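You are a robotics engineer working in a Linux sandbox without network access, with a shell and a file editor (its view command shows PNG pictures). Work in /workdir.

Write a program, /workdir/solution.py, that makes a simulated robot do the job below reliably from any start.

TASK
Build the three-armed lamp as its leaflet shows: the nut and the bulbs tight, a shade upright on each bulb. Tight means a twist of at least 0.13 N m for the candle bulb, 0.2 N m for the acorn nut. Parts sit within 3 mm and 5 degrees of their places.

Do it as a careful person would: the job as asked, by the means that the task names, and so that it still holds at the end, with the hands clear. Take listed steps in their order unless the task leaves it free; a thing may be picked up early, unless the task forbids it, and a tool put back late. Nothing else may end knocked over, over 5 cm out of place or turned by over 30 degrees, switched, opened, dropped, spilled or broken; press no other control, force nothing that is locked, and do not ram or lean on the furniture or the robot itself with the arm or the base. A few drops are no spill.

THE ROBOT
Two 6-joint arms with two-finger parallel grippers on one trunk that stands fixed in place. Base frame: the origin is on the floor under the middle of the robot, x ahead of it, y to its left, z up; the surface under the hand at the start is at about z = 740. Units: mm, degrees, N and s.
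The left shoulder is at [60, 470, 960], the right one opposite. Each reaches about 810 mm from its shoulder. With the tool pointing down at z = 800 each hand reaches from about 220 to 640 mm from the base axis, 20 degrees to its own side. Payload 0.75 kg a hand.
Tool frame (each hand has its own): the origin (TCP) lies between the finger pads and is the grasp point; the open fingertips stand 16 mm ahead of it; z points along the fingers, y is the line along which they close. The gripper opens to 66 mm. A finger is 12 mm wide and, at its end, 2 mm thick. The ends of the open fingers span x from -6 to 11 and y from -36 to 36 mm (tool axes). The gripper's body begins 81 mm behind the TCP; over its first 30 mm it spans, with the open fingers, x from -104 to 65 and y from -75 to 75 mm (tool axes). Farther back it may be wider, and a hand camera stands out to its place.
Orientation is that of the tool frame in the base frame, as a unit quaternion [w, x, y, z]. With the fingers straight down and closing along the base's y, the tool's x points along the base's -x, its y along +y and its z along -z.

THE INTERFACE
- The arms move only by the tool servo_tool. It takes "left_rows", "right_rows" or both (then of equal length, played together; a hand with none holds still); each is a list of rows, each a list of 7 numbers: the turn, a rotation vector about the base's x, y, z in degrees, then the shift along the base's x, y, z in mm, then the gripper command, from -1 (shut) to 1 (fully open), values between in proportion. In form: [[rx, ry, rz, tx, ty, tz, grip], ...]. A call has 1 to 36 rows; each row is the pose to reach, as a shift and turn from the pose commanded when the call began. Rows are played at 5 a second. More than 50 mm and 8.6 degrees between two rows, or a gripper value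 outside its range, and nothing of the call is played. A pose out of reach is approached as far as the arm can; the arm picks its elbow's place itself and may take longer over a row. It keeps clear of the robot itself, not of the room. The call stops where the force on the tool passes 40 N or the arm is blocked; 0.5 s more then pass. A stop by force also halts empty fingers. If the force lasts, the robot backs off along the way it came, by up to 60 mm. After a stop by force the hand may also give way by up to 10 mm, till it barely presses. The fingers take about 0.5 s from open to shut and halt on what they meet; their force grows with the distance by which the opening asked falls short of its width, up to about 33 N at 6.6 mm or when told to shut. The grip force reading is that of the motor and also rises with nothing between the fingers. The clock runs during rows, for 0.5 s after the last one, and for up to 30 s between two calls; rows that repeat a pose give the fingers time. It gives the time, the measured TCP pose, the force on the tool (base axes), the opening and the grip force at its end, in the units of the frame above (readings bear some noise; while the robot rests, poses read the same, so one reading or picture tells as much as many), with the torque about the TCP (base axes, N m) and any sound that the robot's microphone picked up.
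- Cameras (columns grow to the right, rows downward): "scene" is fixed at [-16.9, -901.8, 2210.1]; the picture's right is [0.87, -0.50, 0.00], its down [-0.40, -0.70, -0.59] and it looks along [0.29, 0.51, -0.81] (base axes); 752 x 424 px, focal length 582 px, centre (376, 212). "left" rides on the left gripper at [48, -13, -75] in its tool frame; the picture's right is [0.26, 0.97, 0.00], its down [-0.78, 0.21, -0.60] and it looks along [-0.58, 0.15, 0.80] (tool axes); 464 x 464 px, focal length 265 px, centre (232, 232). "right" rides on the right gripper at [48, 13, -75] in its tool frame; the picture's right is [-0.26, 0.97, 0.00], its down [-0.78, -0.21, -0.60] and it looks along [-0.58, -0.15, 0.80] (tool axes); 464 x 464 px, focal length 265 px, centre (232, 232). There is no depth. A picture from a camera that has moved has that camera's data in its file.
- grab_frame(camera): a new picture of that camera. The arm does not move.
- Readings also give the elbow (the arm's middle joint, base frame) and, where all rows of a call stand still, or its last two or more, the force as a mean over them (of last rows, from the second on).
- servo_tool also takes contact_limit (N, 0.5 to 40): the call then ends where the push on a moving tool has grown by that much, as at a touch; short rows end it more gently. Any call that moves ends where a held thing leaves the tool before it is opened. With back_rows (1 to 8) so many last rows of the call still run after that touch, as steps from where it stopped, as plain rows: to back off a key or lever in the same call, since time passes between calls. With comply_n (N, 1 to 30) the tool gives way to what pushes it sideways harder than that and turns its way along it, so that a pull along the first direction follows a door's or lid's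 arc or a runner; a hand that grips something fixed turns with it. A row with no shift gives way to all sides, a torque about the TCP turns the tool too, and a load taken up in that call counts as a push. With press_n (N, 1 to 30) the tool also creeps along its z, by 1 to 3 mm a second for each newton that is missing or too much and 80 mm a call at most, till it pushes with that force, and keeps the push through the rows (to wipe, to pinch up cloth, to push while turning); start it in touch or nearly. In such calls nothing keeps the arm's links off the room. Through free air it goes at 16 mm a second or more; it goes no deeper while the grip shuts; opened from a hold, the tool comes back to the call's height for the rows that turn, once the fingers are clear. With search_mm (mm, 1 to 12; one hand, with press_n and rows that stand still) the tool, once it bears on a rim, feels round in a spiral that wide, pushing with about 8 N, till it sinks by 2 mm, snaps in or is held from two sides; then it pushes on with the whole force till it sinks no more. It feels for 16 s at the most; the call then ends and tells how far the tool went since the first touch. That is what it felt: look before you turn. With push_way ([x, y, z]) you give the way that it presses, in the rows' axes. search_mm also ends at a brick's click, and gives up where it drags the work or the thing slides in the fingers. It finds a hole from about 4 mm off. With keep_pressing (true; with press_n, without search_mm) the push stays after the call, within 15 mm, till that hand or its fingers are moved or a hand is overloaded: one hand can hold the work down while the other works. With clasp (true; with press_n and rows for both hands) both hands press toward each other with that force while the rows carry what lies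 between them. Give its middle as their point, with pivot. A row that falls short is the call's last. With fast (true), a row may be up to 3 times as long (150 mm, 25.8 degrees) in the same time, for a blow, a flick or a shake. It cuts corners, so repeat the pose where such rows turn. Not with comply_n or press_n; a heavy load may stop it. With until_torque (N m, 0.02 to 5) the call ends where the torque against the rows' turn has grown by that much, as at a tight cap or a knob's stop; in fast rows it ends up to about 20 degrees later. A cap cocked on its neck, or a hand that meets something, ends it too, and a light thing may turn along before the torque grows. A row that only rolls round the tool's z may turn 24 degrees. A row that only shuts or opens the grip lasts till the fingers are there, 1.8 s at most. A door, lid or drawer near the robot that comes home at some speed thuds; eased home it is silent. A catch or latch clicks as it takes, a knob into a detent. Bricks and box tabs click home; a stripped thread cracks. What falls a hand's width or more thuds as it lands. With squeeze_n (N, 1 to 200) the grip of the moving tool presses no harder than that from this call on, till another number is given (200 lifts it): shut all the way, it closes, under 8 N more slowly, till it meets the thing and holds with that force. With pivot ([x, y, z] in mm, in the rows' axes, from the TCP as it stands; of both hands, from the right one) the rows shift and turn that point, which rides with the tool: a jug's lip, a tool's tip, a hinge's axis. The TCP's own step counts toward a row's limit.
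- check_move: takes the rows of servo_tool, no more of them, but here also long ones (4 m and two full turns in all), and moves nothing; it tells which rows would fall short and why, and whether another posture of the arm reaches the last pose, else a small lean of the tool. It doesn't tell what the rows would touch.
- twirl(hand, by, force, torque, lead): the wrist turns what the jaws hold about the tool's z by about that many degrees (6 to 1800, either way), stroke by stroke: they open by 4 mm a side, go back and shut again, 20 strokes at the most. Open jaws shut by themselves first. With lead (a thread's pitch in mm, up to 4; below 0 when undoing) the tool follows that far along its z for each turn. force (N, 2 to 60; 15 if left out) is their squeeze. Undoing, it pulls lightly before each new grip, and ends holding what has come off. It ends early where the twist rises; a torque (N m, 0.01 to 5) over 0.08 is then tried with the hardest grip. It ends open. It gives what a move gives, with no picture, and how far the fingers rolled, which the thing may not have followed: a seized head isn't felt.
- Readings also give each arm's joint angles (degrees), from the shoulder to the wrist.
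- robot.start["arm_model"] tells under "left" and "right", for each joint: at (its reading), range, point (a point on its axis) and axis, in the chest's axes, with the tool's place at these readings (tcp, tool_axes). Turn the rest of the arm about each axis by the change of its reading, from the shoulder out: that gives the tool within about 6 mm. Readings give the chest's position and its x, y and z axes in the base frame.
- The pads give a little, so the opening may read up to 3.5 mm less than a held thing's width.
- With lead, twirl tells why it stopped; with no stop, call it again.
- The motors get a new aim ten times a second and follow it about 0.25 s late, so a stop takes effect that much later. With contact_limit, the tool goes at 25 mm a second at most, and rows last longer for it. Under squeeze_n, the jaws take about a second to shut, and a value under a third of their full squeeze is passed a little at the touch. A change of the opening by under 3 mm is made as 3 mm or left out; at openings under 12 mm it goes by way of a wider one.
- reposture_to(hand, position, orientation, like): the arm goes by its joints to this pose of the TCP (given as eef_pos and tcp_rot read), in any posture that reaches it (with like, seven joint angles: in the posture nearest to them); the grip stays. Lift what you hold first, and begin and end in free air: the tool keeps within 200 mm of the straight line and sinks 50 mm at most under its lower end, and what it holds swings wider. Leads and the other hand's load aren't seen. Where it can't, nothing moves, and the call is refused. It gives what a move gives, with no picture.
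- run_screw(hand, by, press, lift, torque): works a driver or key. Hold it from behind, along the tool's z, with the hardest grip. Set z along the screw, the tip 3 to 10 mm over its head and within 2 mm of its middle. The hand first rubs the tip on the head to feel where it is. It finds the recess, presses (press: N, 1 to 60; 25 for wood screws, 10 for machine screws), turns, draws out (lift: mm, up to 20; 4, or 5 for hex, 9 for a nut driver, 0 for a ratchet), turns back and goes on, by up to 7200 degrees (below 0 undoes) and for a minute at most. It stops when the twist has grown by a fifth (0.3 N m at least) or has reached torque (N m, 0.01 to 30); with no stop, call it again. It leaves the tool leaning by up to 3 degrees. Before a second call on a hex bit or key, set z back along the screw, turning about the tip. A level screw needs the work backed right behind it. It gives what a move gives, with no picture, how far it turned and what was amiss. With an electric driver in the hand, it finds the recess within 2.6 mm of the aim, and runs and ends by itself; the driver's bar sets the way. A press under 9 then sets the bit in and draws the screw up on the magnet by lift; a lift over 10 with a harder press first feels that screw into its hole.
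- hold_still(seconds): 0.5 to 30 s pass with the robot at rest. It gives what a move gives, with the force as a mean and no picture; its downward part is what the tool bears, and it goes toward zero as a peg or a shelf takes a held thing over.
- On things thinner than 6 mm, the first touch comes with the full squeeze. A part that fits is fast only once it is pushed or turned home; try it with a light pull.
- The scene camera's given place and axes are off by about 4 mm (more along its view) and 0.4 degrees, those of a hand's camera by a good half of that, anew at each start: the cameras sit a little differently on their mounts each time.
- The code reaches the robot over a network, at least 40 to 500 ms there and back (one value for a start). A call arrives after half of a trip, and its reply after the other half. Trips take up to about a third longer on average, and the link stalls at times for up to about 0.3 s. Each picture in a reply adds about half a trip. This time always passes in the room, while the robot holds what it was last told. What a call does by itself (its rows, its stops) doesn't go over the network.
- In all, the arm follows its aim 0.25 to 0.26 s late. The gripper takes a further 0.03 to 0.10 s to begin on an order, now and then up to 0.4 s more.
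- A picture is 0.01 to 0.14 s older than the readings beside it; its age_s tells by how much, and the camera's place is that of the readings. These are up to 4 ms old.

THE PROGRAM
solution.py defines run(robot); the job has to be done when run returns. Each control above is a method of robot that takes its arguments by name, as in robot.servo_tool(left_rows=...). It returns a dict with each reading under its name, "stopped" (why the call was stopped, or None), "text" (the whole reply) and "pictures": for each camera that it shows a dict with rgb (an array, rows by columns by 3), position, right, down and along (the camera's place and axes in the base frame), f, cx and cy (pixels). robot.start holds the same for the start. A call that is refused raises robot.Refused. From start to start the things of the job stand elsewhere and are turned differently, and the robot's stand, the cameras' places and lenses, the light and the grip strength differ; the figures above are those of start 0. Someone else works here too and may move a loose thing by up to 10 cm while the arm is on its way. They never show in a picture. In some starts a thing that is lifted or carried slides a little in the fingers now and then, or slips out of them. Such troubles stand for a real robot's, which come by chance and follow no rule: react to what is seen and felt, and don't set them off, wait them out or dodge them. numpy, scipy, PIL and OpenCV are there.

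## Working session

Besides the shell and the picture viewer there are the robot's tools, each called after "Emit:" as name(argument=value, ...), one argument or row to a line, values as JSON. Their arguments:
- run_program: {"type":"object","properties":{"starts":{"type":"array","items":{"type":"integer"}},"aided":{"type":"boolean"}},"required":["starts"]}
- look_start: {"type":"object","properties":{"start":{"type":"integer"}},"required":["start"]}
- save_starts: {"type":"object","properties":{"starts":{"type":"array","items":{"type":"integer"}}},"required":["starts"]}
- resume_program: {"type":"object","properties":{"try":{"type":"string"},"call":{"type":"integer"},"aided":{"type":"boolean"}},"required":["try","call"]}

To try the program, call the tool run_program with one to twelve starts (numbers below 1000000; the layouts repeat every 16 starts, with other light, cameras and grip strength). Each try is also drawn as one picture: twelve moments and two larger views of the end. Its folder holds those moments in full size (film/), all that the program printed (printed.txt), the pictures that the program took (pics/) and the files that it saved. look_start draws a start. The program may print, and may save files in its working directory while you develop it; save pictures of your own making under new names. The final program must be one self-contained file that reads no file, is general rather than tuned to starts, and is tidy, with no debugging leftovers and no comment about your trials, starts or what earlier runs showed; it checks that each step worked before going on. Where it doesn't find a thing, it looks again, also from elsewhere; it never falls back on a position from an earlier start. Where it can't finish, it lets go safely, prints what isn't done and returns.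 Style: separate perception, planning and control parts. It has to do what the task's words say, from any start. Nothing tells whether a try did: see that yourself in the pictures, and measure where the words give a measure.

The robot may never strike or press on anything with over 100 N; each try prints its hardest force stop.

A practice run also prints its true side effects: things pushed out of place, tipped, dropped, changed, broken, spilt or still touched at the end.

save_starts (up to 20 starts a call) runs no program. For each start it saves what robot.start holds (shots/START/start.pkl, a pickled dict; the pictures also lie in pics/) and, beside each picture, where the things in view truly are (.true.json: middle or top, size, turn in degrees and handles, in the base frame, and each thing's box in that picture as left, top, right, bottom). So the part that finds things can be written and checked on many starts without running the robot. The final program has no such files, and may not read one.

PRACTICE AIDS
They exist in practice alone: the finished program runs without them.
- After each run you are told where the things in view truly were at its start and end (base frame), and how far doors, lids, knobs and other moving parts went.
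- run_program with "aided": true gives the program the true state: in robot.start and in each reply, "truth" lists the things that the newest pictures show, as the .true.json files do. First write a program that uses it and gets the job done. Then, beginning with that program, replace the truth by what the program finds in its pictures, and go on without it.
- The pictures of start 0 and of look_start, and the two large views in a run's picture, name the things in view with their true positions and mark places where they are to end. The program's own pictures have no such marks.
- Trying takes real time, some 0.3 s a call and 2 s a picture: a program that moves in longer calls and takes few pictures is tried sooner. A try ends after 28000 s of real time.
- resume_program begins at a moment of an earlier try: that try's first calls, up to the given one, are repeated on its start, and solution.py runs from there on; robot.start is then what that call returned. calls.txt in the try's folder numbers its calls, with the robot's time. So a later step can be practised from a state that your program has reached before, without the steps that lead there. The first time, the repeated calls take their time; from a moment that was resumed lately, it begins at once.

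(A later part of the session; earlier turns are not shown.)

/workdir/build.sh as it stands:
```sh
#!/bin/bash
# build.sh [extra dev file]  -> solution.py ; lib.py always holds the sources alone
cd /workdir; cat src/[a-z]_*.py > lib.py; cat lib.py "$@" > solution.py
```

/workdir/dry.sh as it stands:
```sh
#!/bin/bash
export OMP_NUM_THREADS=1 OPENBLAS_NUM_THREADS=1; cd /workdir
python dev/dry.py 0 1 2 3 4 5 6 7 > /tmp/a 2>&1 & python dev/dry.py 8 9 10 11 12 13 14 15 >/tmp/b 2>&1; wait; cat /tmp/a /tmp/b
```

```bash
cd /workdir && cat src/s_mounting.py src/t_job.py
```

```text
# ======================================================================================
# Skills: seating a part, and screwing it tight
# ======================================================================================

EXTRA_TWIST = 0.09  # N m over what a thread needs


def line_up(cell, arm, step, anchor, seat):
    """Hold the load just over its seat, judged from pictures of both.

    Returns the seat by the arm's readings, or None if the load sits in the hand such that the arm cannot take it there.
    """
    viewer, hover = cell.other(arm), Z * (step.depth + 5)
    seated = anchor.T @ seat @ inverse(arm.load.T)
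    ahead = arm.kinematics.solve(np.array([shifted(seated, hover + Z * 17), shifted(seated, hover / 2), seated, stand_off(seated)]))
    cell.go(arm, *ahead)
    cell.spots = [pos(anchor.T @ seat)]
    points = pos(anchor.T @ seat) + np.outer(step.depth + np.array([-12, 1, 10, 22, 35]), Z)
    eyes, watching = [pos(arm.camera.place(arm.joints))], False
    for leeway in (1, 1, 1, 1.2, 1.4, 1.7):
        if not watching:
            if not cell.view(viewer, points, eyes, ahead, anchor):
                cell.park(viewer)
            eyes.append(pos(viewer.camera.place(viewer.joints)))
        pictures = measure_load(cell, arm)
        watching = cell.locate(anchor, pictures)
        if not watching and len(eyes) > 2:
            raise Mishap("the lamp is not where it was")
        if watching:
            target = arm.tool @ inverse(pictures[0].tool) @ anchor.T @ seat
            error = step.misfit(arm.carried.T, shifted(target, hover))
            note("   lined", error)
            goal = shifted(target, hover) @ inverse(arm.load.T)
            tools = np.array([shifted(goal, Z * 2), shifted(goal, -hover), anchor.T @ seat @ inverse(arm.load.T)])
            if (arm.kinematics.room(arm.kinematics.solve(tools[:2])).min() < -2 or (error[:2] > [20, 30]).any()
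                    or hand_clearance(tools[2:], arm.opening, cell.things, 3)[0] < -3):
                return None
            if (np.abs(error) < step.aim * leeway).all():
                return target
            arm.glide(shifted(goal, Z * 2), 0.25)
            arm.settle(goal, pos(arm.load.T), (1.0, 0.8, 2.0))
    raise Mishap(f"the {step.shape.name} could not be lined up")


def lower(cell, arm, step, anchor, seat, target):
    """Take the lined-up load down and press it home; returns whether the pictures show it seated."""
    def tool_at(height):
        return shifted(target, Z * height) @ inverse(arm.load.T)

    if step.force:
        arm.settle(tool_at(step.depth + 4), pos(arm.load.T), (1.0, 0.6, 2.0), 3)
        arm.slide(tool_at(max(step.depth - 3, 0)), 0.12)
        arm.press(step.force, int(step.depth / 2.5) + 5)
        note("   pressed", step.misfit(arm.carried.T, target))
        if step.misfit(arm.carried.T, target)[2] > 3:
            arm.press(step.force, int(step.depth / 2.5) + 5, search_mm=3)
            note("   searched", step.misfit(arm.carried.T, target))
    else:
        arm.slide(tool_at(step.depth / 2), 0.2)
        arm.slide(tool_at(4), 0.12)
        arm.settle(tool_at(1), tolerance=(2.0, 1.5, 2.0), tries=4)
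    pictures = measure_load(cell, arm)
    cell.locate(anchor, pictures)
    note("   lowered", step.misfit(pictures[0].tool @ arm.load.T, anchor.T @ seat))
    return step.is_seated(pictures[0].tool @ arm.load.T, anchor.T @ seat, 1.1 if step.force else 2.0)


def set_upright(part, seat):
    """Take a part to be at its seat, spun as it is."""
    part.move_to(pose(pos(seat), turn_onto(axis_z(part.T), axis_z(seat)) @ rot(part.T)))


def inspect(cell, part, step, anchor, seat, pictures):
    """Whether the pictures show a part at its seat in the anchor."""
    cell.locate(anchor, pictures)
    set_upright(part, anchor.T @ seat)
    found = cell.refit(part, pictures, (3, 3), (10, 6, 3.5, 2, 2))
    note("   inspect", step.misfit(part.T, anchor.T @ seat))
    if not (found and step.is_seated(part.T, anchor.T @ seat)):
        return False
    if part.shape.round:
        set_upright(part, anchor.T @ seat)
    return True


def mount(cell, arm, step, anchor, seat):
    """Put an arm's load at its seat in the anchor, and let it go there."""
    for _ in range(4):
        target = line_up(cell, arm, step, anchor, seat)
        if target is not None:
            with contextlib.suppress(Mishap):
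                if lower(cell, arm, step, anchor, seat, target):
                    break
            if not arm.rise(max(step.depth + 18 - step.misfit(arm.carried.T, target)[2], 18)):
                break  # its seat holds it fast
        goal = plan_place(arm, inverse(arm.load.T), (anchor.T @ seat)[None], cell.things, step.depth + 22)
        if goal is None and target is None:
            raise Mishap(f"the {step.shape.name} cannot go to its place as it sits in the hand")
        seat = seat if goal is None else inverse(anchor.T) @ goal
    else:
        raise Mishap(f"the {step.shape.name} does not go into its place")
    part = let_go(cell, arm)
    arm.open_to(OPEN)
    if not inspect(cell, part, step, anchor, seat, [cell.snap(hand) for hand in cell.arms]):
        raise Mishap(f"the {step.shape.name} did not stay in its place")
    anchor.riders.append(part)


def wind_back(arm):
    """Roll the open hand back for a new stroke; returns the twist that the wrist's friction alone shows."""
    if arm.pinned:
        arm.bear_down(0)
    arm.pin()
    arm.roll(WOUND_BACK - 6 - arm.rolled)
    arm.roll(6, 3)
    return arm.twist


def stroke(arm, thread, idle):
    """Roll on till the wrist's end, till the thread is tight or till the fingers slide off; returns the highest twist borne."""
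    peak, end, narrowest = 0.0, -WOUND_BACK, arm.opening - 2.6
    arm.bear_down(5)
    while arm.rolled < end - 10 and arm.opening > narrowest:
        if not arm.roll(min(end - arm.rolled, 160), 8, until_torque=0.08) and arm.twist - idle < 0.12:
            continue
        twists = [0.0]
        while len(twists) < 30 and arm.rolled < end + 8 and arm.opening > narrowest:
            if arm.roll(1.6, 0.8):
                raise Mishap(f"the {arm.hand} hand was stopped as it turned")
            twists.append(arm.twist - idle)
            peak = max(peak, np.mean(twists[-2:]))
            slipping = len(twists) > 10 and max(twists[-10:]) < max(twists[:-10]) + 0.01
            if peak > thread.twist + EXTRA_TWIST or slipping and peak > 0.1 or len(twists) > 7 and peak < 0.08:
                break
        note("   twists", np.array(twists), "idle", idle, "rolled", arm.rolled)
        if peak > 0.11:
            break
    return peak


def sight_thread(cell, arm, part):
    """Locate the lamp round a part; returns the pictures, and the pose that takes what they show to the arm's readings."""
    pictures = [cell.snap(arm), cell.snap(cell.other(arm))]
    if not cell.locate(part, pictures):
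        raise Mishap("the lamp is not where it was")
    return pictures, arm.tool @ inverse(pictures[0].tool)


def tighten(cell, part, step, anchor):
    """Screw a part down from above, stroke by stroke, till it bears the full twist."""
    thread, name = step.thread, part.shape.name
    home, waist = step.seats[0] @ pose(-Z * thread.length), pose(Z * thread.height)
    plan = plan_thread_grip(cell.arms, pos(part.T @ waist), cell.things)
    if plan is None:
        raise Mishap(f"the {name} cannot be reached from above")
    arm, tool, wait = plan
    viewer = cell.other(arm)
    ahead = arm.kinematics.solve(tool @ pose(R=about(Z, np.arange(0, 330, 40))))
    arm.open_to(OPEN)
    cell.go(arm, wait, *ahead)
    cell.spots = [part.middle]
    if not cell.view(viewer, part.middle + np.outer([-8, 0, 8], Z), [pos(arm.camera.place(arm.joints))], ahead, part, 170):
        cell.park(viewer)
    pictures, to_readings = sight_thread(cell, arm, part)
    if not cell.refit(part, pictures, (1.5, 2.5)):
        raise Mishap(f"the {name} is not on its thread")
    note("tighten", name, arm.hand, step.misfit(part.T, anchor.T @ step.seats[0]))
    go_round(arm, pose(pos(to_readings @ part.T @ waist), rot(tool)), OPEN)
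    firm, idles = 0, []
    for _ in range(int(thread.length / thread.pitch * 1.2) + 6):
        arm.open_to(OPEN)
        idles.append(wind_back(arm))
        _, to_readings = sight_thread(cell, arm, part)
        arm.open_to(opening_for(thread.width))
        arm.settle(pose(pos(to_readings @ part.T @ waist), rot(tool)), tolerance=(1.5, 1.0, 2.0), tries=5)
        arm.shut(200)
        if arm.opening < thread.width - 7:
            raise Mishap(f"the {name} is not on its thread")
        twist = stroke(arm, thread, np.mean(idles))
        firm += twist > 1.25 * thread.twist
        left = step.misfit(part.T, anchor.T @ home)[2] - thread.pitch * (arm.rolled - WOUND_BACK) / 360
        set_upright(part, anchor.T @ home @ pose(Z * max(left, 0)))
        note("   stroke", twist, "idle", np.mean(idles), "left", left, "w", arm.opening)
        if twist > thread.twist + EXTRA_TWIST or firm == 2:
            break
    withdraw(arm, OPEN)
    if not inspect(cell, part, step, anchor, home, [cell.snap(arm), cell.snap(viewer)]) or not firm:
        raise Mishap(f"the {name} did not come tight on its seat")


# ======================================================================================
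# The job
# ======================================================================================

class Job:
    """Works through the leaflet; what comes next always follows from what is on the lamp."""

    def __init__(self, robot):
        self.cell = Cell(robot)
        self.site = None  # where the column is to stand
        self.tight = []  # the parts that have been screwed tight
        self.shifted = []  # the parts that have been carried to another place on the table, once for each time
        self.relayed = []  # the shades that have been moved on from one bulb to another
        self.placings = {}  # for each arm, how well it can mount the next part with each kind of grasp
        self.upset = True  # the hands and the things have to be seen to before going on

    @property
    def column(self):
        return self.cell.column

    @property
    def loose(self):
        lamp = self.column.family
        return [thing for thing in self.cell.things if thing.shape not in STANDING and thing not in lamp]

    def places_for(self, part, shoulders=SHOULDERS, count=14):
        site = self.column.T if self.site is None else self.site
        return spare_places(part, self.cell.besides(part), self.cell.table, self.column.T, site, shoulders, count)

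    def shift_one(self, parts, placings=None):
        """Carry one of these parts to a free place, a handy one if placing scores are given; returns whether it did."""
        cell, plans = self.cell, []
        for part in (part for part in parts if self.shifted.count(part) < 3):
            if placings:
                places = self.places_for(part, [arm.kinematics.shoulder[:2] for arm in placings], 30)
                places = handy_places(part.shape, places, cell.besides(part), placings)
            else:
                places = self.places_for(part)
            plans.append((*plan_shift(cell.arms, part, cell.besides(part), places, cell.tried), part))
        score, arm, grasp, place, part = max(plans, key=lambda plan: plan[0], default=[None] * 5)
        if arm is None:
            return False
        note("fetch", part.shape.name, part.middle, arm.hand, "scores", np.array([p[0] for p in plans]), "width", grasp.width, "lean", angle_between(axis_z(part.T @ grasp.T), -Z), "shift to", pos(place))
        self.shifted.append(part)
        pick_up(cell, arm, part, grasp)
        put_down(cell, arm, place)
        return True

    def stand_column(self):
        """One move towards having the column and the parts in reach, with room round it; returns whether one was needed."""
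        cell, column, loose = self.cell, self.column, self.loose
        fixed = cell.besides(column, *loose)
        if self.site is None:
            self.site = choose_site(column, fixed, loose, cell.table)
        if self.site is None:
            raise Mishap("no place was found to build the lamp")
        there = norm(pos(column.T) - pos(self.site)) < 25 and thread_reach(column.T) < FARTHEST_THREAD
        site = column.T if there else self.site
        if self.shift_one([part for part in loose if in_the_way(part, column.T, site) or out_of_reach(cell.arms, part, fixed, site)]):
            return True
        if not there:
            haul(cell, column, site)
        return not there

    def fit_one(self, step, parts):
        """Put the handiest of these parts at a free seat, or clear what lies on it; returns whether there was a way."""
        cell, seats, rise = self.cell, step.free_seats(self.column), step.depth + 22
        goals = np.array([anchor.T @ seat for anchor, seat in seats])
        goals = np.vstack([goals, goals @ SLEEVE.flip]) if step.shape is SLEEVE else goals
        placings = {arm: placing_scores(arm.kinematics, step.shape, goals, cell.besides(*parts), rise) for arm in cell.arms}
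        merits = hardest_first(step.shape, parts, placings)
        self.placings = {arm: (scores + merits[:, None]).max(0) for arm, scores in placings.items()}
        plans = [(*plan_pick(cell.arms, part, cell.besides(part), self.placings, cell.tried), part) for part in parts]
        score, arm, grasp, part = max(plans, key=lambda plan: plan[0])
        if arm is None or self.shift_one([other for other in self.loose if other is not part and burial(part, [other]) > 0.7]):
            return arm is not None
        note("fetch", part.shape.name, part.middle, arm.hand, "scores", np.array([p[0] for p in plans]), "width", grasp.width, "lean", angle_between(axis_z(part.T @ grasp.T), -Z), "tilt", angle_between(axis_z(grasp.T), -Z), np.array([p.max() for p in self.placings.values()]))
        self.relayed += [part] * (part not in self.loose)
        self.dismount(part)
        arm, goal = fetch(cell, arm, part, grasp, goals, merits, rise)
        if axis_z(goal)[2] < 0:
            goal, arm.load.T = goal @ SLEEVE.flip, arm.load.T @ SLEEVE.flip
        anchor, _ = min(seats, key=lambda pair: norm(pos(pair[0].T @ pair[1]) - pos(goal)))
        mount(cell, arm, step, anchor, inverse(anchor.T) @ goal)
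        return True

    def dismount(self, part):
        """Count a part as loose again."""
        for anchor in self.cell.things:
            anchor.riders = [rider for rider in anchor.riders if rider is not part]

    def add_part(self, step):
        """Mount one part of a step, or else make that easier.

        A shade that only the other hand can take to its seat goes there by way of a nearer seat.
        """
        parts = [part for part in self.loose if part.shape is step.shape]
        if not parts:
            raise Mishap(f"no {step.shape.name} was found")
        if self.fit_one(step, parts):
            return
        able = {arm: scores for arm, scores in self.placings.items() if np.isfinite(scores).any()}
        relays = [part for part in self.column.family if part.shape is step.shape is SHADE and part not in self.relayed]
        near = [other for other in self.loose if other not in parts
                and min(other.distance(apply(part.T, part.shape.points), 70).min() for part in parts) < 70]
        if not (len(able) == 1 and relays and self.fit_one(step, relays)
                or self.shift_one(parts, able) or self.shift_one(near) or self.shift_one(parts)):
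            raise Mishap(f"no grasp was found for the {step.shape.name}")

    def next_move(self):
        """Do the next thing that the lamp lacks; returns whether it lacked any."""
        column = self.column
        if not column.riders and self.stand_column():
            return True
        for step in STEPS:
            for anchor, part in [(anchor, part) for anchor in column.family for part in anchor.riders]:
                if part.shape is step.shape and step.thread and part not in self.tight:
                    tighten(self.cell, part, step, anchor)
                    self.tight.append(part)
                    return True
            if step.free_seats(column):
                self.add_part(step)
                return True
        return False

    def review(self):
        """Look the finished lamp over: each shade must still sit upright on its bulb."""
        cell = self.cell
        for bulb, shade in [(bulb, shade) for bulb in self.column.family if bulb.shape is BULB for shade in bulb.riders]:
            cell.spots = [shade.middle]
            pictures = look_at(cell, shade.middle, 2)
            if pictures and not inspect(cell, shade, STEPS[-1], bulb, STEPS[-1].seats[0], pictures):
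                self.dismount(shade)
                raise Mishap("a shade no longer sits on its bulb")

    def take_bearings(self):
        """Look again; parts on a thread that are not tight yet count as mounted, like any other, if found at a free seat."""
        for thing in self.cell.things:
            if thing.shape in (NUT, BULB) and thing not in self.tight:
                self.dismount(thing)
        look_again(self.cell)
        for step in STEPS:
            for (anchor, seat), part in itertools.product(step.free_seats(self.column), self.loose):
                if part.shape is step.shape and step.is_seated(part.T, anchor.T @ seat, 1.3):
                    anchor.riders.append(part)

    def free_hands(self):
        """After a mishap: back both hands off, and put down what they still hold."""
        cell = self.cell
        for arm in cell.arms:
            if arm.load and arm.load.shape is COLUMN:
                let_go(cell, arm)
            elif arm.load:
                check_hold(cell, arm)
            if not arm.load:
                arm.open_to(opening_for(arm.opening))
            goal = cell.space(arm).retreat(arm.joints)
            if goal is not None:
                arm.slide(goal, 0.25)
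        for arm in cell.arms:
            if arm.load:
                self.unload(arm)

    def unload(self, arm):
        """Put an arm's load on the table: as it lay before, or else as low as the hand can hold it."""
        cell, held = self.cell, arm.carried
        leans = [turn_onto(axis_z(arm.tool), way) for way in -heading(np.arange(0, 360, 45), 40)] + [np.eye(3)]
        ways = [arm.source] + [Thing(held.shape, pose(pos(held.T), lean @ rot(held.T))) for lean in leans]
        for lying in sorted(ways, key=lambda way: resting_height(way) - 12 * (way is arm.source)):
            place = plan_place(arm, inverse(arm.load.T), self.places_for(lying), cell.things, LIFT)
            if place is not None:
                spots = cell.spots
                put_down(cell, arm, place)
                cell.spots += spots
                return
        raise Mishap(f"no place was found to put the {held.shape.name} down")

    def undone(self):
        """What the lamp still lacks, in words."""
        lamp = [part for thing in self.cell.things if thing.shape is COLUMN for part in thing.family]
        wants = []
        for step in STEPS:
            total = sum(group.get(step.shape, 0) for group in STOCK)
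            done = sum(part.shape is step.shape and (not step.thread or part in self.tight) for part in lamp)
            if done < total:
                wants.append(f"{total - done} x {step.shape.name}")
        return wants

    def work(self):
        """Go on until the lamp is whole, or until the mishaps show that it will not be."""
        in_a_row = 0
        for _ in range(150):
            try:
                if self.upset:
                    self.free_hands()
                    self.take_bearings()
                    self.upset = False
                mark(self)
                if not self.next_move():
                    self.review()
                    break
                in_a_row = 0
            except Exception as mishap:
                print(f"Trying again: {mishap}")
                note("MISHAP", mishap, trace=True)
                self.upset, in_a_row = True, in_a_row + 1
                if in_a_row == 9:
                    break

    def stand_clear(self):
        """End with both hands empty and away from the lamp."""
        moves = [self.free_hands] * self.upset + [functools.partial(self.cell.park, arm) for arm in self.cell.arms]
        for move in moves:
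            try:
                move()
            except Exception as mishap:
                print(f"While standing clear: {mishap}")


def run(robot):
    job = Job(robot)
    job.work()
    job.stand_clear()
    wants = job.undone()
    print("Not done: " + ", ".join(wants) if wants else "The lamp is built.")
```

```bash
sleep 420; cut -c1-260 /tmp/dry.out
```

```text
(no output)
```

```bash
sleep 60; cut -c1-260 /tmp/dry.out; echo ---; cut -c1-260 /tmp/a /tmp/b; pgrep -fa dry.py
```

```text
---
0 94s 35 m 104 pics buL ['types.SimpleNamespace' object has no attribute 'focal'] buL ['types.SimpleNamespace' object has no attribute 'focal'] buL ['types.SimpleNamespace' object has no attribute 'focal'] coRv nuR~(-5)v HL[350  10] arL arL arLv arL> coR nuR s
1 56s 35 m 103 pics coLv nuL~v HR[360  30] HL[360  30] arL arL arL(-6)> coL nuL slR slR slR buL ['types.SimpleNamespace' object has no attribute 'focal'] buL ['types.SimpleNamespace' object has no attribute 'focal'] buL ['types.SimpleNamespace' object has no a
2 59s 33 m 105 pics shRv HR[330 -40] HR[330 -40] HR[330 -40] arL arL arL(-5)> coR nuR slR slR slR buL ['types.SimpleNamespace' object has no attribute 'focal'] buL ['types.SimpleNamespace' object has no attribute 'focal'] buL ['types.SimpleNamespace' object ha
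3 53s 37 m 103 pics arLv arLv HL[360  20] HR[360  20] arL arL arL> coR nuL slR slR slR buL ['types.SimpleNamespace' object has no attribute 'focal'] buL ['types.SimpleNamespace' object has no attribute 'focal'] buL ['types.SimpleNamespace' object has no attrib
4 76s 34 m 106 pics coLv buR ['types.SimpleNamespace' object has no attribute 'focal'] nuRv buL ['types.SimpleNamespace' object has no attribute 'focal'] buL ['types.SimpleNamespace' object has no attribute 'focal'] HL[320  30] arL arL> arL(-4)> coL nuR slR sl
5 60s 25 m 91 pics HL[350  30] arL arL arL coR nuR slR slR slL buL ['types.SimpleNamespace' object has no attribute 'focal'] buL ['types.SimpleNamespace' object has no attribute 'focal'] buL ['types.SimpleNamespace' object has no attribute 'focal'] buL ['types
6 57s 33 m 103 pics slLv nuLv HL[370  90] HL[370  90] arL arL arL(-5)> coL nuL slR slL slL buL ['types.SimpleNamespace' object has no attribute 'focal'] buL ['types.SimpleNamespace' object has no attribute 'focal'] buL ['types.SimpleNamespace' object has no at
8 56s 26 m 96 pics nuRv buR~(-7) ['types.SimpleNamespace' object has no attribute 'focal'] buR~(-10) ['types.SimpleNamespace' object has no attribute 'focal'] buR~(-13) ['types.SimpleNamespace' object has no attribute 'focal'] HR[320  80] arL arL arL coR nuR s
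9 81s 43 m 114 pics arRv buL ['types.SimpleNamespace' object has no attribute 'focal'] buL ['types.SimpleNamespace' object has no attribute 'focal'] buL ['types.SimpleNamespace' object has no attribute 'focal'] coRv HL[330 -10] HR[330 -10] HR[330 -10] arR arL(
10 80s 49 m 120 pics buL ['types.SimpleNamespace' object has no attribute 'focal'] buL ['types.SimpleNamespace' object has no attribute 'focal'] nuLv buL ['types.SimpleNamespace' object has no attribute 'focal'] HL[370 190] arL(-13)>> arL(-13)>> arL(-14)>> coL
11 61s 38 m 103 pics slRv coLv HR[370  20] arL arL> arL(-7)> coL nuR slR slR slR buL ['types.SimpleNamespace' object has no attribute 'focal'] buL ['types.SimpleNamespace' object has no attribute 'focal'] buL ['types.SimpleNamespace' object has no attribute 'f
12 65s 32 m 93 pics slLv HR[320 -30] arL arL arL coR nuL slL slR slR buL ['types.SimpleNamespace' object has no attribute 'focal'] buL ['types.SimpleNamespace' object has no attribute 'focal'] buL ['types.SimpleNamespace' object has no attribute 'focal'] buL [
13 82s 35 m 109 pics slLv buR ['types.SimpleNamespace' object has no attribute 'focal'] buR ['types.SimpleNamespace' object has no attribute 'focal'] buR ['types.SimpleNamespace' object has no attribute 'focal'] nuRv buL~(-11) ['types.SimpleNamespace' object h
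```

```bash
cd /workdir; pkill -f dev/dry.py; cat dev/dry.py
```

```text
"""dry run of the planning: python dev/dry.py layouts..."""
import os,sys,pickle,time,traceback,types
os.chdir('/tmp')
exec(open('/workdir/lib.py').read())
np.set_printoptions(precision=1,suppress=True,linewidth=220)
SH={s.name:s for s in (LEAFLET,COLUMN,SHADE,ARM_RACK,BULB_RACK,SLEEVE_BOARD,ARM,COVER,BULB,SLEEVE,NUT,HOLDER_ON_PAN)}
LAY=pickle.load(open('/workdir/dev/layouts.pkl','rb'));START=pickle.load(open('/workdir/shots/0/start.pkl','rb'))
V=int(os.environ.get('V',0));OUT=[];JOB=[None];STAT={}
def log(*a):
    s=' '.join(str(round(float(x),1) if isinstance(x,(float,np.floating)) else x) for x in a)
    if V:print(s,flush=True)
def note(*a,pictures=(),things=(),trace=False):
    k=str(a[0]).strip()
    if k in('fetch','hand over','haul','MISHAP','tighten') or V>1:log(*a)
    if k=='fetch':OUT.append(a[1][:2]+a[3][0].upper()+('~' if round(a[7],1)!=a[7] or a[7] in(36.85,48.8) else '')+(f'({a[5].max():.0f})' if a[5].max()<-3 else ''))
    if k=='hand over':OUT[-1]+='>'
    if k=='haul':OUT.append('H'+a[1][0].upper()+str(a[6][:2].round().astype(int)))
    if k=='MISHAP':OUT.append(f'[{a[1]}]')
    if trace:log('      at',' < '.join(f'{f.name}' for f in traceback.extract_tb(sys.exc_info()[2])[::-1]))
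def mark(job):pass
def _follow(s,w,pace=1.0):
    STAT['travel']+=sum(travel(a,b) for a,b in zip([s.joints,*w],w));s.joints=np.array(w[-1]);return True
def _slide(s,goal,pace=0.4,**o):
    start=s.tool;dense=s.kinematics.solve(nudged(start,np.linspace(0,1,20)[:,None]*difference(goal,start)))
    if not np.abs(np.diff(dense,axis=0)).max()<20:raise Mishap(f"the {s.hand} arm cannot go straight there")
    if s.kinematics.room(dense).min()<-0.5:OUT.append(f'[room {s.kinematics.room(dense).min():.1f} in {sys._getframe(2).f_code.co_name}]')
    c=JOB[0].cell;g=Space(s.kinematics,c.things+c.other(s).body,s.opening).clearance(dense).min()
    if g<0.3:OUT.append(f'[gap {g:.1f} in {sys._getframe(2).f_code.co_name}]');log(OUT[-1])
    s.joints=dense[-1]
def _settle(s,goal,*a,**k):
    q=s.kinematics.solve(goal)
    if np.isnan(q).any():raise Mishap('cannot reach')
    s.joints=q;return 0.5
def _open(s,o):s.opening=float(o)
W=[0]
def _shut(s,f):s.opening=W[0]
def _press(s,f,rows=5,**o):
    if TARGET[0] is not None:s.joints=s.kinematics.solve(TARGET[0]@inverse(s.load.T))
def _haul(s,tools,f):s.joints=s.kinematics.solve(tools[-1])
def _roll(s,by,step=22,**o):s.joints=s.joints+np.eye(6)[5]*by*s.kinematics.signs[5]
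Arm.follow,Arm.slide,Arm.settle,Arm.open_to,Arm.shut,Arm.press,Arm.haul,Arm.roll=_follow,_slide,_settle,_open,_shut,_press,_haul,_roll
Arm.pin=lambda s:None;Arm.bear_down=lambda s,d:None;Arm.twist=0.0
def _snap(c,arm):STAT['pics']+=1;return types.SimpleNamespace(tool=arm.tool,T=arm.camera.place(arm.joints),camera=arm.camera)
Cell.snap=_snap;Cell.refit=lambda *a,**k:True
_view=Cell.view
def view(c,*a,**k):
    r=_view(c,*a,**k)
    if not r:OUT.append(f'[no view in {sys._getframe(1).f_code.co_name}]')
    return r
Cell.view=view
def measure_load(cell,arm):return [cell.snap(arm),cell.snap(cell.other(arm))]
_go_round=go_round
def go_round(arm,tool,width):W[0]=float(width);return _go_round(arm,tool,width)
TARGET=[None];_lower=lower
def lower(cell,arm,step,anchor,seat,target):
    TARGET[0]=target
    try:return _lower(cell,arm,step,anchor,seat,target)
    finally:TARGET[0]=None
def verify(t,*a):return Thing(t.shape,t.T)
def stroke(arm,thread,idle):return 0.35
def look_again(cell):cell.wary=False;cell.spots=[]
_put=put_down
def put_down(cell,arm,goal):
    t=arm.source;_put(cell,arm,goal);t.move_to(goal);OUT[-1]+='v'
if 'review' in dir(Job):Job.review=lambda s:True
def make(n):
    job=Job(types.SimpleNamespace(start=START));c=job.cell;things,tb=LAY[n]
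    c.things=[Thing(SH[k],T) for k,T in things];c.backdrop=types.SimpleNamespace(table=Hull(CLOTH,tb))
    for a in c.arms:a.joints=SURVEY[-1].copy()
    JOB[0]=job;OUT.clear();STAT.update(travel=0,pics=0);return job
if __name__=='__main__':
  import io,contextlib
  for n in map(int,sys.argv[1:]):
    job=make(n);t=time.time()
    try:
        with contextlib.redirect_stdout(sys.stdout if V else io.StringIO()):job.work()
    except Exception:traceback.print_exc()
    print(n,f'{time.time()-t:.0f}s',int(STAT['travel']/1000),'m',STAT['pics'],'pics',' '.join(OUT),'UNDONE' if job.undone() else '',job.undone() or '',flush=True)
```

```bash
cd /workdir; sed -i 's/^def stroke(arm,thread,idle):return 0.35/def stroke(arm,thread,idle):return 0.35\ndef lies_reversed(*a):return False/' dev/dry.py; timeout 575 ./dry.sh | cut -c1-300
```

```text
0 74s 47 m 166 pics buLv coRv nuR~(-5)v HL[350  10] arL arL arLv arL> coR nuR slL slR slR buL buL buL shR shR shR  
1 53s 50 m 166 pics coLv nuL~v HR[360  30] HL[360  30] arL arL arL(-6)> coL nuL slR slR slR buL buL buL(-4) shR shR shR  
2 62s 50 m 168 pics shRv HR[330 -40] HR[330 -40] HR[330 -40] arL arL arL(-5)> coR nuR slR slR slR buL buL buL shR shR shR  
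3 52s 50 m 168 pics arLv arLv HL[360  20] HR[360  20] arL arL arL> coR nuL slR slR slR buL buL buL shR shR shRv shR  
4 67s 50 m 168 pics coLv buRv nuRv HL[320  30] arL arL> arL(-4)> coL nuR slR slR slR buR buL buL shR shR shR  
5 46s 42 m 158 pics HL[350  30] arL arL arL coR nuR slR slR slL buL buL buL(-3)> shR shR shR  
6 58s 52 m 175 pics slLv nuLv HL[370  90] HL[370  90] arL arL arL(-5)> coL nuL slR slL slL buL buL buL shR shR(-4) shL shR  
7 69s 61 m 186 pics buLv arLv coLv HL[360  80] HL[360  80] HL[360  80] HL[360  80] arL arL(-6)> arL(-12)>> coL nuR slR slR slR buL buL buL shR shR shRv shR  
8 50s 44 m 158 pics nuRv buR~(-7)v HR[320  80] arL arL arL coR nuR slR slR slR buL buR buL shR shR shR  
9 67s 58 m 176 pics arRv buLv coRv HL[330 -10] HR[330 -10] HR[330 -10] arR arL(-4)> arL(-7)> coR nuL slL slR slR buL buL buL shR shR shR  
10 77s 65 m 182 pics buLv nuLv HL[370 190] arL(-13)>> arL(-13)>> arL(-14)>> coL nuL slL [gap -4.0 in withdraw] slR slL buL buL buL shL shR shR [room -0.5 in line_up]  
11 62s 55 m 172 pics slRv coLv HR[370  20] arL arL> arL(-7)> coL nuR slR slR slR buL buL buL(-4)> shR shR shRv shR  
12 56s 48 m 156 pics slLv HR[320 -30] arL arL arL coR nuL slL slR slR buL buL buL shR shR shR  
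13 59s 53 m 170 pics slLv buRv nuRv buL~(-11)v HR[370 -30] arL arL> arL(-4)> coL nuR slR slR slL buL buL buR shR shR shR  
14 62s 49 m 168 pics buLv buRv coRv HR[330 -20] arL arL> arL(-4)> coR nuR slR slR slR buR buL buL shR shR shR  
15 115s 61 m 186 pics arLv slRv coLv HL[360  80] nuL~(-9)v arL(-4)> arL(-12)>> arL(-13)>> coL nuL slR slR slR buL buL buL(-3)> [no view in hand_over] [no way was found for the right arm]v buL shR shR shR  
```

```bash
cd /workdir; ./build.sh dev/h.py; rm -rf /tmp/src_bak7; cp -r src /tmp/src_bak7
```

```text
(no output)
```

Emit:
run_program(
  starts=[160,164,167,170,173,175],
)

```text
start 160: the program ran to its end; ended at 1959 s after 958 calls; force stops 0; side effects: none; picture: runs/028_start160/film.png
truly, at the start (base frame, mm): lamp column middle [606.0, 124.0, 807.0], turned -113.0 degrees; lamp arm middle [530.0, 464.0, 783.0], turned -55.0 degrees; candle sleeve middle [296.0, 211.0, 764.0], turned -42.0 degrees; small red shade middle [623.0, -115.0, 778.0], turned -82.0 degrees; lamp arm middle [576.0, 317.0, 805.0], turned 88.0 degrees; candle sleeve middle [456.0, -384.0, 764.0], turned 7.0 degrees; small red shade middle [629.0, -294.0, 778.0], turned 100.0 degrees; lamp arm middle [685.0, 353.0, 764.0], turned -56.0 degrees; candle sleeve middle [497.0, -339.0, 764.0], turned -107.0 degrees; small red shade middle [494.0, -183.0, 778.0], turned -180.0 degrees; column cover middle [392.0, -29.0, 748.0], turned -32.0 degrees; candle bulb middle [382.0, 61.0, 757.0], turned -60.0 degrees; candle bulb middle [293.0, 332.0, 757.0], turned -178.0 degrees; candle bulb middle [359.0, 187.0, 757.0], turned -37.0 degrees; acorn nut middle [577.0, -14.0, 753.0], turned 85.0 degrees; sleeve board middle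 [370.0, -185.0, 753.0], turned -90.0 degrees
truly, at the end (base frame, mm): lamp column middle [353.0, 8.0, 807.0], turned -136.0 degrees; lamp arm middle [375.0, 78.0, 847.0], turned 72.0 degrees; candle sleeve middle [386.0, 112.0, 867.0], turned -43.0 degrees; small red shade middle [387.0, 113.0, 927.0], turned -57.0 degrees; lamp arm middle [404.0, -45.0, 846.0], turned -47.0 degrees; candle sleeve middle [428.0, -72.0, 867.0], turned -9.0 degrees; small red shade middle [246.0, -16.0, 927.0], turned -167.0 degrees; lamp arm middle [282.0, -8.0, 846.0], turned -168.0 degrees; candle sleeve middle [247.0, -16.0, 867.0], turned -58.0 degrees; small red shade middle [428.0, -72.0, 928.0], turned 150.0 degrees; column cover middle [353.0, 8.0, 857.0], turned 31.0 degrees; candle bulb middle [246.0, -16.0, 918.0], turned 64.0 degrees; candle bulb middle [429.0, -73.0, 918.0], turned -169.0 degrees; candle bulb middle [386.0, 113.0, 918.0], turned 98.0 degrees; acorn nut middle [353.0, 8.0, 883.0], turned -138.0 degrees; bulb rack middle [385.0, 340.0, 751.0], turned -90.0 degrees
Trying again: the arm is not where it should be
The lamp is built.

start 164: the program ran to its end; ended at 2136 s after 1066 calls; force stops 0; side effects: none; picture: runs/028_start164/film.png
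truly, at the start (base frame, mm): lamp column middle [420.0, 50.0, 807.0], turned -90.0 degrees; lamp arm middle [394.0, 426.0, 756.0], turned 31.0 degrees; candle sleeve middle [214.0, -240.0, 764.0], turned -33.0 degrees; small red shade middle [474.0, -107.0, 778.0], turned -7.0 degrees; lamp arm middle [502.0, 182.0, 783.0], turned 162.0 degrees; candle sleeve middle [291.0, -350.0, 764.0], turned -16.0 degrees; small red shade middle [614.0, -302.0, 778.0], turned -119.0 degrees; lamp arm middle [630.0, 300.0, 763.0], turned 103.0 degrees; candle sleeve middle [489.0, -224.0, 764.0], turned -72.0 degrees; small red shade middle [393.0, -239.0, 778.0], turned -87.0 degrees; column cover middle [307.0, 63.0, 748.0], turned -99.0 degrees; candle bulb middle [318.0, 167.0, 757.0], turned 119.0 degrees; candle bulb middle [221.0, 85.0, 757.0], turned -149.0 degrees; candle bulb middle [562.0, 100.0, 757.0], turned 11.0 degrees; acorn nut middle [312.0, -57.0, 753.0], turned -46.0 degrees; sleeve board middle [270.0, -185.0, 753.0], turned -90.0 degrees
truly, at the end (base frame, mm): lamp column middle [328.0, 28.0, 807.0], turned -68.0 degrees; lamp arm middle [269.0, 72.0, 847.0], turned 144.0 degrees; candle sleeve middle [432.0, 67.0, 867.0], turned -155.0 degrees; small red shade middle [311.0, -81.0, 927.0], turned -41.0 degrees; lamp arm middle [397.0, 54.0, 846.0], turned 20.0 degrees; candle sleeve middle [240.0, 94.0, 867.0], turned 22.0 degrees; small red shade middle [432.0, 67.0, 927.0], turned -125.0 degrees; lamp arm middle [316.0, -44.0, 846.0], turned -100.0 degrees; candle sleeve middle [310.0, -80.0, 867.0], turned -36.0 degrees; small red shade middle [239.0, 93.0, 928.0], turned -130.0 degrees; column cover middle [328.0, 29.0, 857.0], turned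 70.0 degrees; candle bulb middle [240.0, 93.0, 918.0], turned 62.0 degrees; candle bulb middle [432.0, 66.0, 918.0], turned 78.0 degrees; candle bulb middle [310.0, -80.0, 918.0], turned -137.0 degrees; acorn nut middle [328.0, 28.0, 883.0], turned -19.0 degrees; bulb rack middle [285.0, 340.0, 751.0], turned -90.0 degrees
Trying again: the nut is not where it should be
Trying again: the left hand did not get its grip
Trying again: the left hand did not get its grip
Trying again: the left hand did not get its grip
Trying again: the left hand did not get its grip
Trying again: the column is not where it was slid to
Trying again: the left arm was stopped: stopped in row 7 (left hand): the held thing left the tool; the commanded pose is now the measured one
The lamp is built.

start 167: the program ran to its end; ended at 2413 s after 1196 calls; force stops 0; side effects: none; picture: runs/028_start167/film.png
truly, at the start (base frame, mm): lamp column middle [611.0, 57.0, 807.0], turned -88.0 degrees; lamp arm middle [317.0, 470.0, 783.0], turned 80.0 degrees; candle sleeve middle [314.0, -197.0, 764.0], turned -29.0 degrees; small red shade middle [613.0, -195.0, 778.0], turned -100.0 degrees; lamp arm middle [477.0, 148.0, 758.0], turned 0.0 degrees; candle sleeve middle [354.0, -54.0, 764.0], turned 130.0 degrees; small red shade middle [606.0, -375.0, 778.0], turned -167.0 degrees; lamp arm middle [719.0, 385.0, 756.0], turned 134.0 degrees; candle sleeve middle [419.0, -138.0, 776.0], turned -50.0 degrees; small red shade middle [418.0, -382.0, 778.0], turned -15.0 degrees; column cover middle [473.0, 166.0, 748.0], turned -123.0 degrees; candle bulb middle [635.0, 438.0, 757.0], turned -139.0 degrees; candle bulb middle [502.0, 477.0, 757.0], turned -166.0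 degrees; candle bulb middle [429.0, 42.0, 757.0], turned -111.0 degrees; acorn nut middle [493.0, -127.0, 753.0], turned -97.0 degrees; sleeve board middle [397.0, -119.0, 753.0], turned -93.0 degrees
truly, at the end (base frame, mm): lamp column middle [366.0, 74.0, 807.0], turned -89.0 degrees; lamp arm middle [439.0, 75.0, 847.0], turned 0.0 degrees; candle sleeve middle [476.0, 76.0, 867.0], turned -145.0 degrees; small red shade middle [312.0, 170.0, 927.0], turned 10.0 degrees; lamp arm middle [329.0, 11.0, 846.0], turned -121.0 degrees; small red shade middle [310.0, -21.0, 927.0], turned -124.0 degrees; lamp arm middle [330.0, 138.0, 846.0], turned 119.0 degrees; candle sleeve middle [311.0, -20.0, 867.0], turned -26.0 degrees; small red shade middle [476.0, 76.0, 928.0], turned 116.0 degrees; column cover middle [366.0, 75.0, 857.0], turned -70.0 degrees; candle bulb middle [310.0, -21.0, 918.0], turned -146.0 degrees; candle bulb middle [476.0, 75.0, 918.0], turned 99.0 degrees; candle bulb middle [312.0, 170.0, 918.0], turned 74.0 degrees; acorn nut middle [366.0, 74.0, 883.0], turned 56.0 degrees; bulb rack middle [385.0, 340.0, 751.0], turned -90.0 degrees; arm rack middle [560.0, 313.0, 767.0], turned 90.0 degrees
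Trying again: the right arm was stopped: stopped in row 8 (right hand): the held thing left the tool; the commanded pose is now the measured one
Trying again: the shade cannot go to its place as it sits in the hand
Trying again: no way was found for the right arm
Trying again: the shade is not where it should be
Trying again: the shade cannot go to its place as it sits in the hand
The lamp is built.

start 170: the program ran to its end; ended at 2349 s after 1020 calls; force stops 0; side effects: none; picture: runs/028_start170/film.png
truly, at the start (base frame, mm): lamp column middle [463.0, 240.0, 807.0], turned -9.0 degrees; lamp arm middle [684.0, 441.0, 783.0], turned -79.0 degrees; candle sleeve middle [580.0, 0.0, 764.0], turned 34.0 degrees; small red shade middle [623.0, -99.0, 778.0], turned -163.0 degrees; lamp arm middle [487.0, 491.0, 760.0], turned 11.0 degrees; candle sleeve middle [323.0, -91.0, 764.0], turned -66.0 degrees; small red shade middle [637.0, -282.0, 778.0], turned 89.0 degrees; lamp arm middle [583.0, 101.0, 756.0], turned -67.0 degrees; candle sleeve middle [492.0, 50.0, 764.0], turned -134.0 degrees; small red shade middle [479.0, -88.0, 778.0], turned -176.0 degrees; column cover middle [360.0, 42.0, 748.0], turned 5.0 degrees; candle bulb middle [306.0, 459.0, 757.0], turned -11.0 degrees; candle bulb middle [301.0, 281.0, 757.0], turned 169.0 degrees; candle bulb middle [358.0, 119.0, 757.0], turned -62.0 degrees; acorn nut middle [438.0, 107.0, 753.0], turned -164.0 degrees; sleeve board middle [370.0, -85.0, 753.0], turned -90.0 degrees
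truly, at the end (base frame, mm): lamp column middle [377.0, 197.0, 807.0], turned -24.0 degrees; lamp arm middle [304.0, 190.0, 846.0], turned -174.0 degrees; small red shade middle [443.0, 108.0, 927.0], turned -143.0 degrees; lamp arm middle [420.0, 138.0, 846.0], turned -54.0 degrees; candle sleeve middle [425.0, 296.0, 867.0], turned 55.0 degrees; small red shade middle [268.0, 186.0, 928.0], turned 155.0 degrees; lamp arm middle [408.0, 263.0, 847.0], turned 64.0 degrees; small red shade middle [424.0, 297.0, 928.0], turned -46.0 degrees; column cover middle [377.0, 197.0, 857.0], turned -13.0 degrees; candle bulb middle [424.0, 296.0, 918.0], turned 111.0 degrees; candle bulb middle [442.0, 108.0, 918.0], turned 97.0 degrees; acorn nut middle [377.0, 197.0, 883.0], turned -146.0 degrees; bulb rack middle [385.0, 440.0, 751.0], turned -90.0 degrees; arm rack middle [560.0, 413.0, 767.0], turned 90.0 degrees; sleeve board middle [370.0, -85.0, 753.0], turned -90.0 degrees
Trying again: the column is not where it was
Trying again: no way was found for the right arm
The lamp is built.

start 173: the program ran to its end; ended at 1850 s after 931 calls; force stops 0; side effects: none; picture: runs/028_start173/film.png
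truly, at the start (base frame, mm): lamp column middle [560.0, -120.0, 807.0], turned 85.0 degrees; lamp arm middle [464.0, 279.0, 767.0], turned -137.0 degrees; candle sleeve middle [393.0, 57.0, 764.0], turned 73.0 degrees; small red shade middle [609.0, -295.0, 778.0], turned 179.0 degrees; lamp arm middle [532.0, 88.0, 783.0], turned -171.0 degrees; candle sleeve middle [325.0, -132.0, 764.0], turned 50.0 degrees; small red shade middle [615.0, -518.0, 778.0], turned -119.0 degrees; lamp arm middle [664.0, 230.0, 799.0], turned -158.0 degrees; candle sleeve middle [377.0, -264.0, 764.0], turned 84.0 degrees; small red shade middle [485.0, -328.0, 778.0], turned -92.0 degrees; column cover middle [314.0, 77.0, 748.0], turned -89.0 degrees; candle bulb middle [353.0, -53.0, 757.0], turned 100.0 degrees; candle bulb middle [493.0, 359.0, 757.0], turned -72.0 degrees; candle bulb middle [640.0, 73.0, 757.0], turned 25.0 degrees; acorn nut middle [431.0, -153.0, 753.0], turned -77.0 degrees; bulb rack middle [385.0, 240.0, 751.0], turned -90.0 degrees
truly, at the end (base frame, mm): lamp column middle [362.0, -23.0, 807.0], turned 101.0 degrees; lamp arm middle [410.0, -78.0, 847.0], turned -49.0 degrees; small red shade middle [399.0, 81.0, 928.0], turned 178.0 degrees; lamp arm middle [387.0, 46.0, 846.0], turned 70.0 degrees; candle sleeve middle [434.0, -106.0, 867.0], turned 55.0 degrees; small red shade middle [254.0, -44.0, 927.0], turned -123.0 degrees; lamp arm middle [290.0, -37.0, 846.0], turned -169.0 degrees; small red shade middle [434.0, -106.0, 928.0], turned -14.0 degrees; column cover middle [362.0, -23.0, 857.0], turned -39.0 degrees; candle bulb middle [254.0, -44.0, 918.0], turned -156.0 degrees; candle bulb middle [434.0, -106.0, 918.0], turned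 116.0 degrees; candle bulb middle [399.0, 81.0, 918.0], turned 68.0 degrees; acorn nut middle [362.0, -23.0, 883.0], turned 135.0 degrees; sleeve board middle [358.0, -337.0, 753.0], turned -69.0 degrees; bulb rack middle [385.0, 240.0, 751.0], turned -90.0 degrees; arm rack middle [567.0, 226.0, 767.0], turned 90.0 degrees
Trying again: the arm is not where it was
The lamp is built.

start 175: the program ran to its end; ended at 2413 s after 1170 calls; force stops 0; side effects: none; picture: runs/028_start175/film.png
truly, at the start (base frame, mm): lamp column middle [524.0, 113.0, 807.0], turned -82.0 degrees; lamp arm middle [664.0, 321.0, 763.0], turned -29.0 degrees; candle sleeve middle [393.0, 14.0, 764.0], turned -40.0 degrees; small red shade middle [595.0, -64.0, 778.0], turned 103.0 degrees; lamp arm middle [536.0, 360.0, 772.0], turned 97.0 degrees; candle sleeve middle [480.0, -332.0, 764.0], turned 106.0 degrees; small red shade middle [740.0, -363.0, 778.0], turned 165.0 degrees; lamp arm middle [358.0, 167.0, 759.0], turned 140.0 degrees; candle sleeve middle [363.0, -265.0, 764.0], turned -51.0 degrees; small red shade middle [460.0, -213.0, 778.0], turned -177.0 degrees; column cover middle [354.0, 156.0, 748.0], turned 65.0 degrees; candle bulb middle [671.0, 502.0, 757.0], turned -41.0 degrees; candle bulb middle [307.0, 423.0, 757.0], turned 147.0 degrees; candle bulb middle [527.0, 500.0, 757.0], turned -32.0 degrees; acorn nut middle [647.0, 33.0, 753.0], turned 172.0 degrees; sleeve board middle [355.0, -91.0, 753.0], turned -90.0 degrees
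truly, at the end (base frame, mm): lamp column middle [366.0, 74.0, 807.0], turned -91.0 degrees; lamp arm middle [332.0, 138.0, 846.0], turned 117.0 degrees; small red shade middle [307.0, -19.0, 928.0], turned -125.0 degrees; lamp arm middle [327.0, 12.0, 846.0], turned -123.0 degrees; small red shade middle [477.0, 71.0, 927.0], turned 18.0 degrees; lamp arm middle [439.0, 71.0, 847.0], turned -2.0 degrees; small red shade middle [315.0, 171.0, 927.0], turned 10.0 degrees; column cover middle [366.0, 74.0, 857.0], turned 21.0 degrees; candle bulb middle [307.0, -19.0, 918.0], turned -111.0 degrees; candle bulb middle [476.0, 70.0, 918.0], turned 103.0 degrees; candle bulb middle [315.0, 171.0, 918.0], turned 76.0 degrees; acorn nut middle [366.0, 74.0, 883.0], turned 24.0 degrees; bulb rack middle [385.0, 390.0, 751.0], turned -90.0 degrees; arm rack middle [566.0, 335.0, 767.0], turned 101.0 degrees; sleeve board middle [355.0, -91.0, 753.0], turned -90.0 degrees
Trying again: the arm is not where it should be
Trying again: the nut did not stay in its place
Trying again: the shade cannot go to its place as it sits in the hand
The lamp is built.
```

```bash
cd /workdir; ls runs | tail -8; for s in 160 164 167 170 173 175; do echo == $s; grep -n "MISHAP" -A1 runs/028_start$s/log.txt | cut -c1-220; done
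```

```text
026_start143
026_start147
028_start160
028_start164
028_start167
028_start170
028_start173
028_start175
== 160
70: 188 MISHAP the arm is not where it should be
71- 188       at put_down < shift_one < add_part < next_move < work
== 164
13:  62 MISHAP the nut is not where it should be
14-  62       at put_down < shift_one < stand_column < next_move < work
--
41: 102 MISHAP the left hand did not get its grip
42- 102       at take < grip < pick_up < shift_one < stand_column < next_move < work
--
68: 125 MISHAP the left hand did not get its grip
69- 125       at take < grip < pick_up < shift_one < stand_column < next_move < work
--
92: 156 MISHAP the left hand did not get its grip
93- 156       at take < grip < pick_up < shift_one < stand_column < next_move < work
--
114: 179 MISHAP the left hand did not get its grip
115- 179       at take < grip < pick_up < shift_one < stand_column < next_move < work
--
140: 226 MISHAP the column is not where it was slid to
141- 226       at haul < stand_column < next_move < work
--
174: 274 MISHAP the left arm was stopped: stopped in row 7 (left hand): the held thing left the tool; the commanded pose is now the measured one
175- 274       at glide < pick_up < fetch < fit_one < add_part < next_move < work
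== 167
145: 365 MISHAP the right arm was stopped: stopped in row 8 (right hand): the held thing left the tool; the commanded pose is now the measured one
146- 365       at glide < pick_up < fetch < fit_one < add_part < next_move < work
--
475:1038 MISHAP the shade cannot go to its place as it sits in the hand
476-1038       at mount < fit_one < add_part < next_move < work
--
490:1076 MISHAP no way was found for the right arm
491-1076       at go < line_up < mount < fit_one < add_part < next_move < work
--
493:1085 MISHAP the shade is not where it should be
494-1085       at put_down < unload < free_hands < work
--
508:1114 MISHAP the shade cannot go to its place as it sits in the hand
509-1114       at mount < fit_one < add_part < next_move < work
== 170
22:  84 MISHAP the column is not where it was
23-  84       at grip < haul < stand_column < next_move < work
--
454: 951 MISHAP no way was found for the right arm
455- 951       at go < line_up < mount < fit_one < add_part < next_move < work
== 173
37: 130 MISHAP the arm is not where it was
38- 130       at grip < pick_up < fetch < fit_one < add_part < next_move < work
== 175
10:  53 MISHAP the arm is not where it should be
11-  53       at put_down < shift_one < stand_column < next_move < work
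--
185: 409 MISHAP the nut did not stay in its place
186- 409       at mount < fit_one < add_part < next_move < work
--
493:1043 MISHAP the shade cannot go to its place as it sits in the hand
494-1043       at mount < fit_one < add_part < next_move < work
```

```bash
cd /workdir; cat dev/lg.py; for s in 160 164 167 170 173 175; do echo == $s; grep -E "stroke" runs/028_start$s/log.txt | awk '$3>0.1{printf "%s:%s ",$1,$3}'; echo; done
```

```text
"""lg.py run [from to] : compact log; without a range, a summary"""
import sys,re,glob
run=sys.argv[1];d=glob.glob(f'/workdir/runs/{run}*')[0] if '_' in run else None
L=open(d+'/log.txt').read().split('\n')
def short(l):
    l=re.sub(r'-?\d+\.\d*',lambda m:(f'{float(m.group()):.1f}' if abs(float(m.group()))>1 else f'{float(m.group()):.2f}'.replace('0.','.')) if abs(float(m.group()))<60 else f'{float(m.group()):.0f}',l)
    l=re.sub(r' +',' ',l).replace('[ ','[').replace(' ]',']');l=re.sub(r'; the commanded pose is now the measured one.*','',l);return l[:210]
if len(sys.argv)>2:
    a,b=map(int,sys.argv[2:4]);skip=sys.argv[4] if len(sys.argv)>4 else 'XXXX'
    for l in L:
        m=re.match(r' *(\d+) ',l)
        if m and a<=int(m.group(1))<=b and not re.search(skip,l):print(short(l))
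else:
    o=[]
    for l in L:
        w=l.split()
        if len(w)<2:continue
        if w[1]=='fetch':o.append(f"{w[0]}:{w[2][:2]}{'L' if ' left ' in l else 'R'}{'v' if 'shift' in l else ''}")
        elif w[1]=='haul':o.append(w[0]+':H'+w[2][0].upper())
        elif w[1]=='hand':o.append('>')
        elif w[1]=='tighten':o.append('T'+w[3][0].upper())
        elif w[1]=='MISHAP':o.append(f"[{w[0]} {' '.join(w[2:])[:70]}]")
        elif w[1]=='END':o.append(l.strip())
        elif 'Error' in l:o.append(l.strip()[:100])
    print(d.split('/')[-1],' '.join(o))
== 160
456:0.29 653:0.24 746:0.22 853:0.23 
== 164
563:0.29 750:0.23 860:0.24 955:0.23 
== 167
522:0.3 733:0.27 829:0.22 938:0.25 
== 170
477:0.31 669:0.23 766:0.23 856:0.23 
== 173
437:0.29 625:0.22 720:0.24 823:0.22 
== 175
570:0.3 764:0.23 866:0.24 989:0.23 
```

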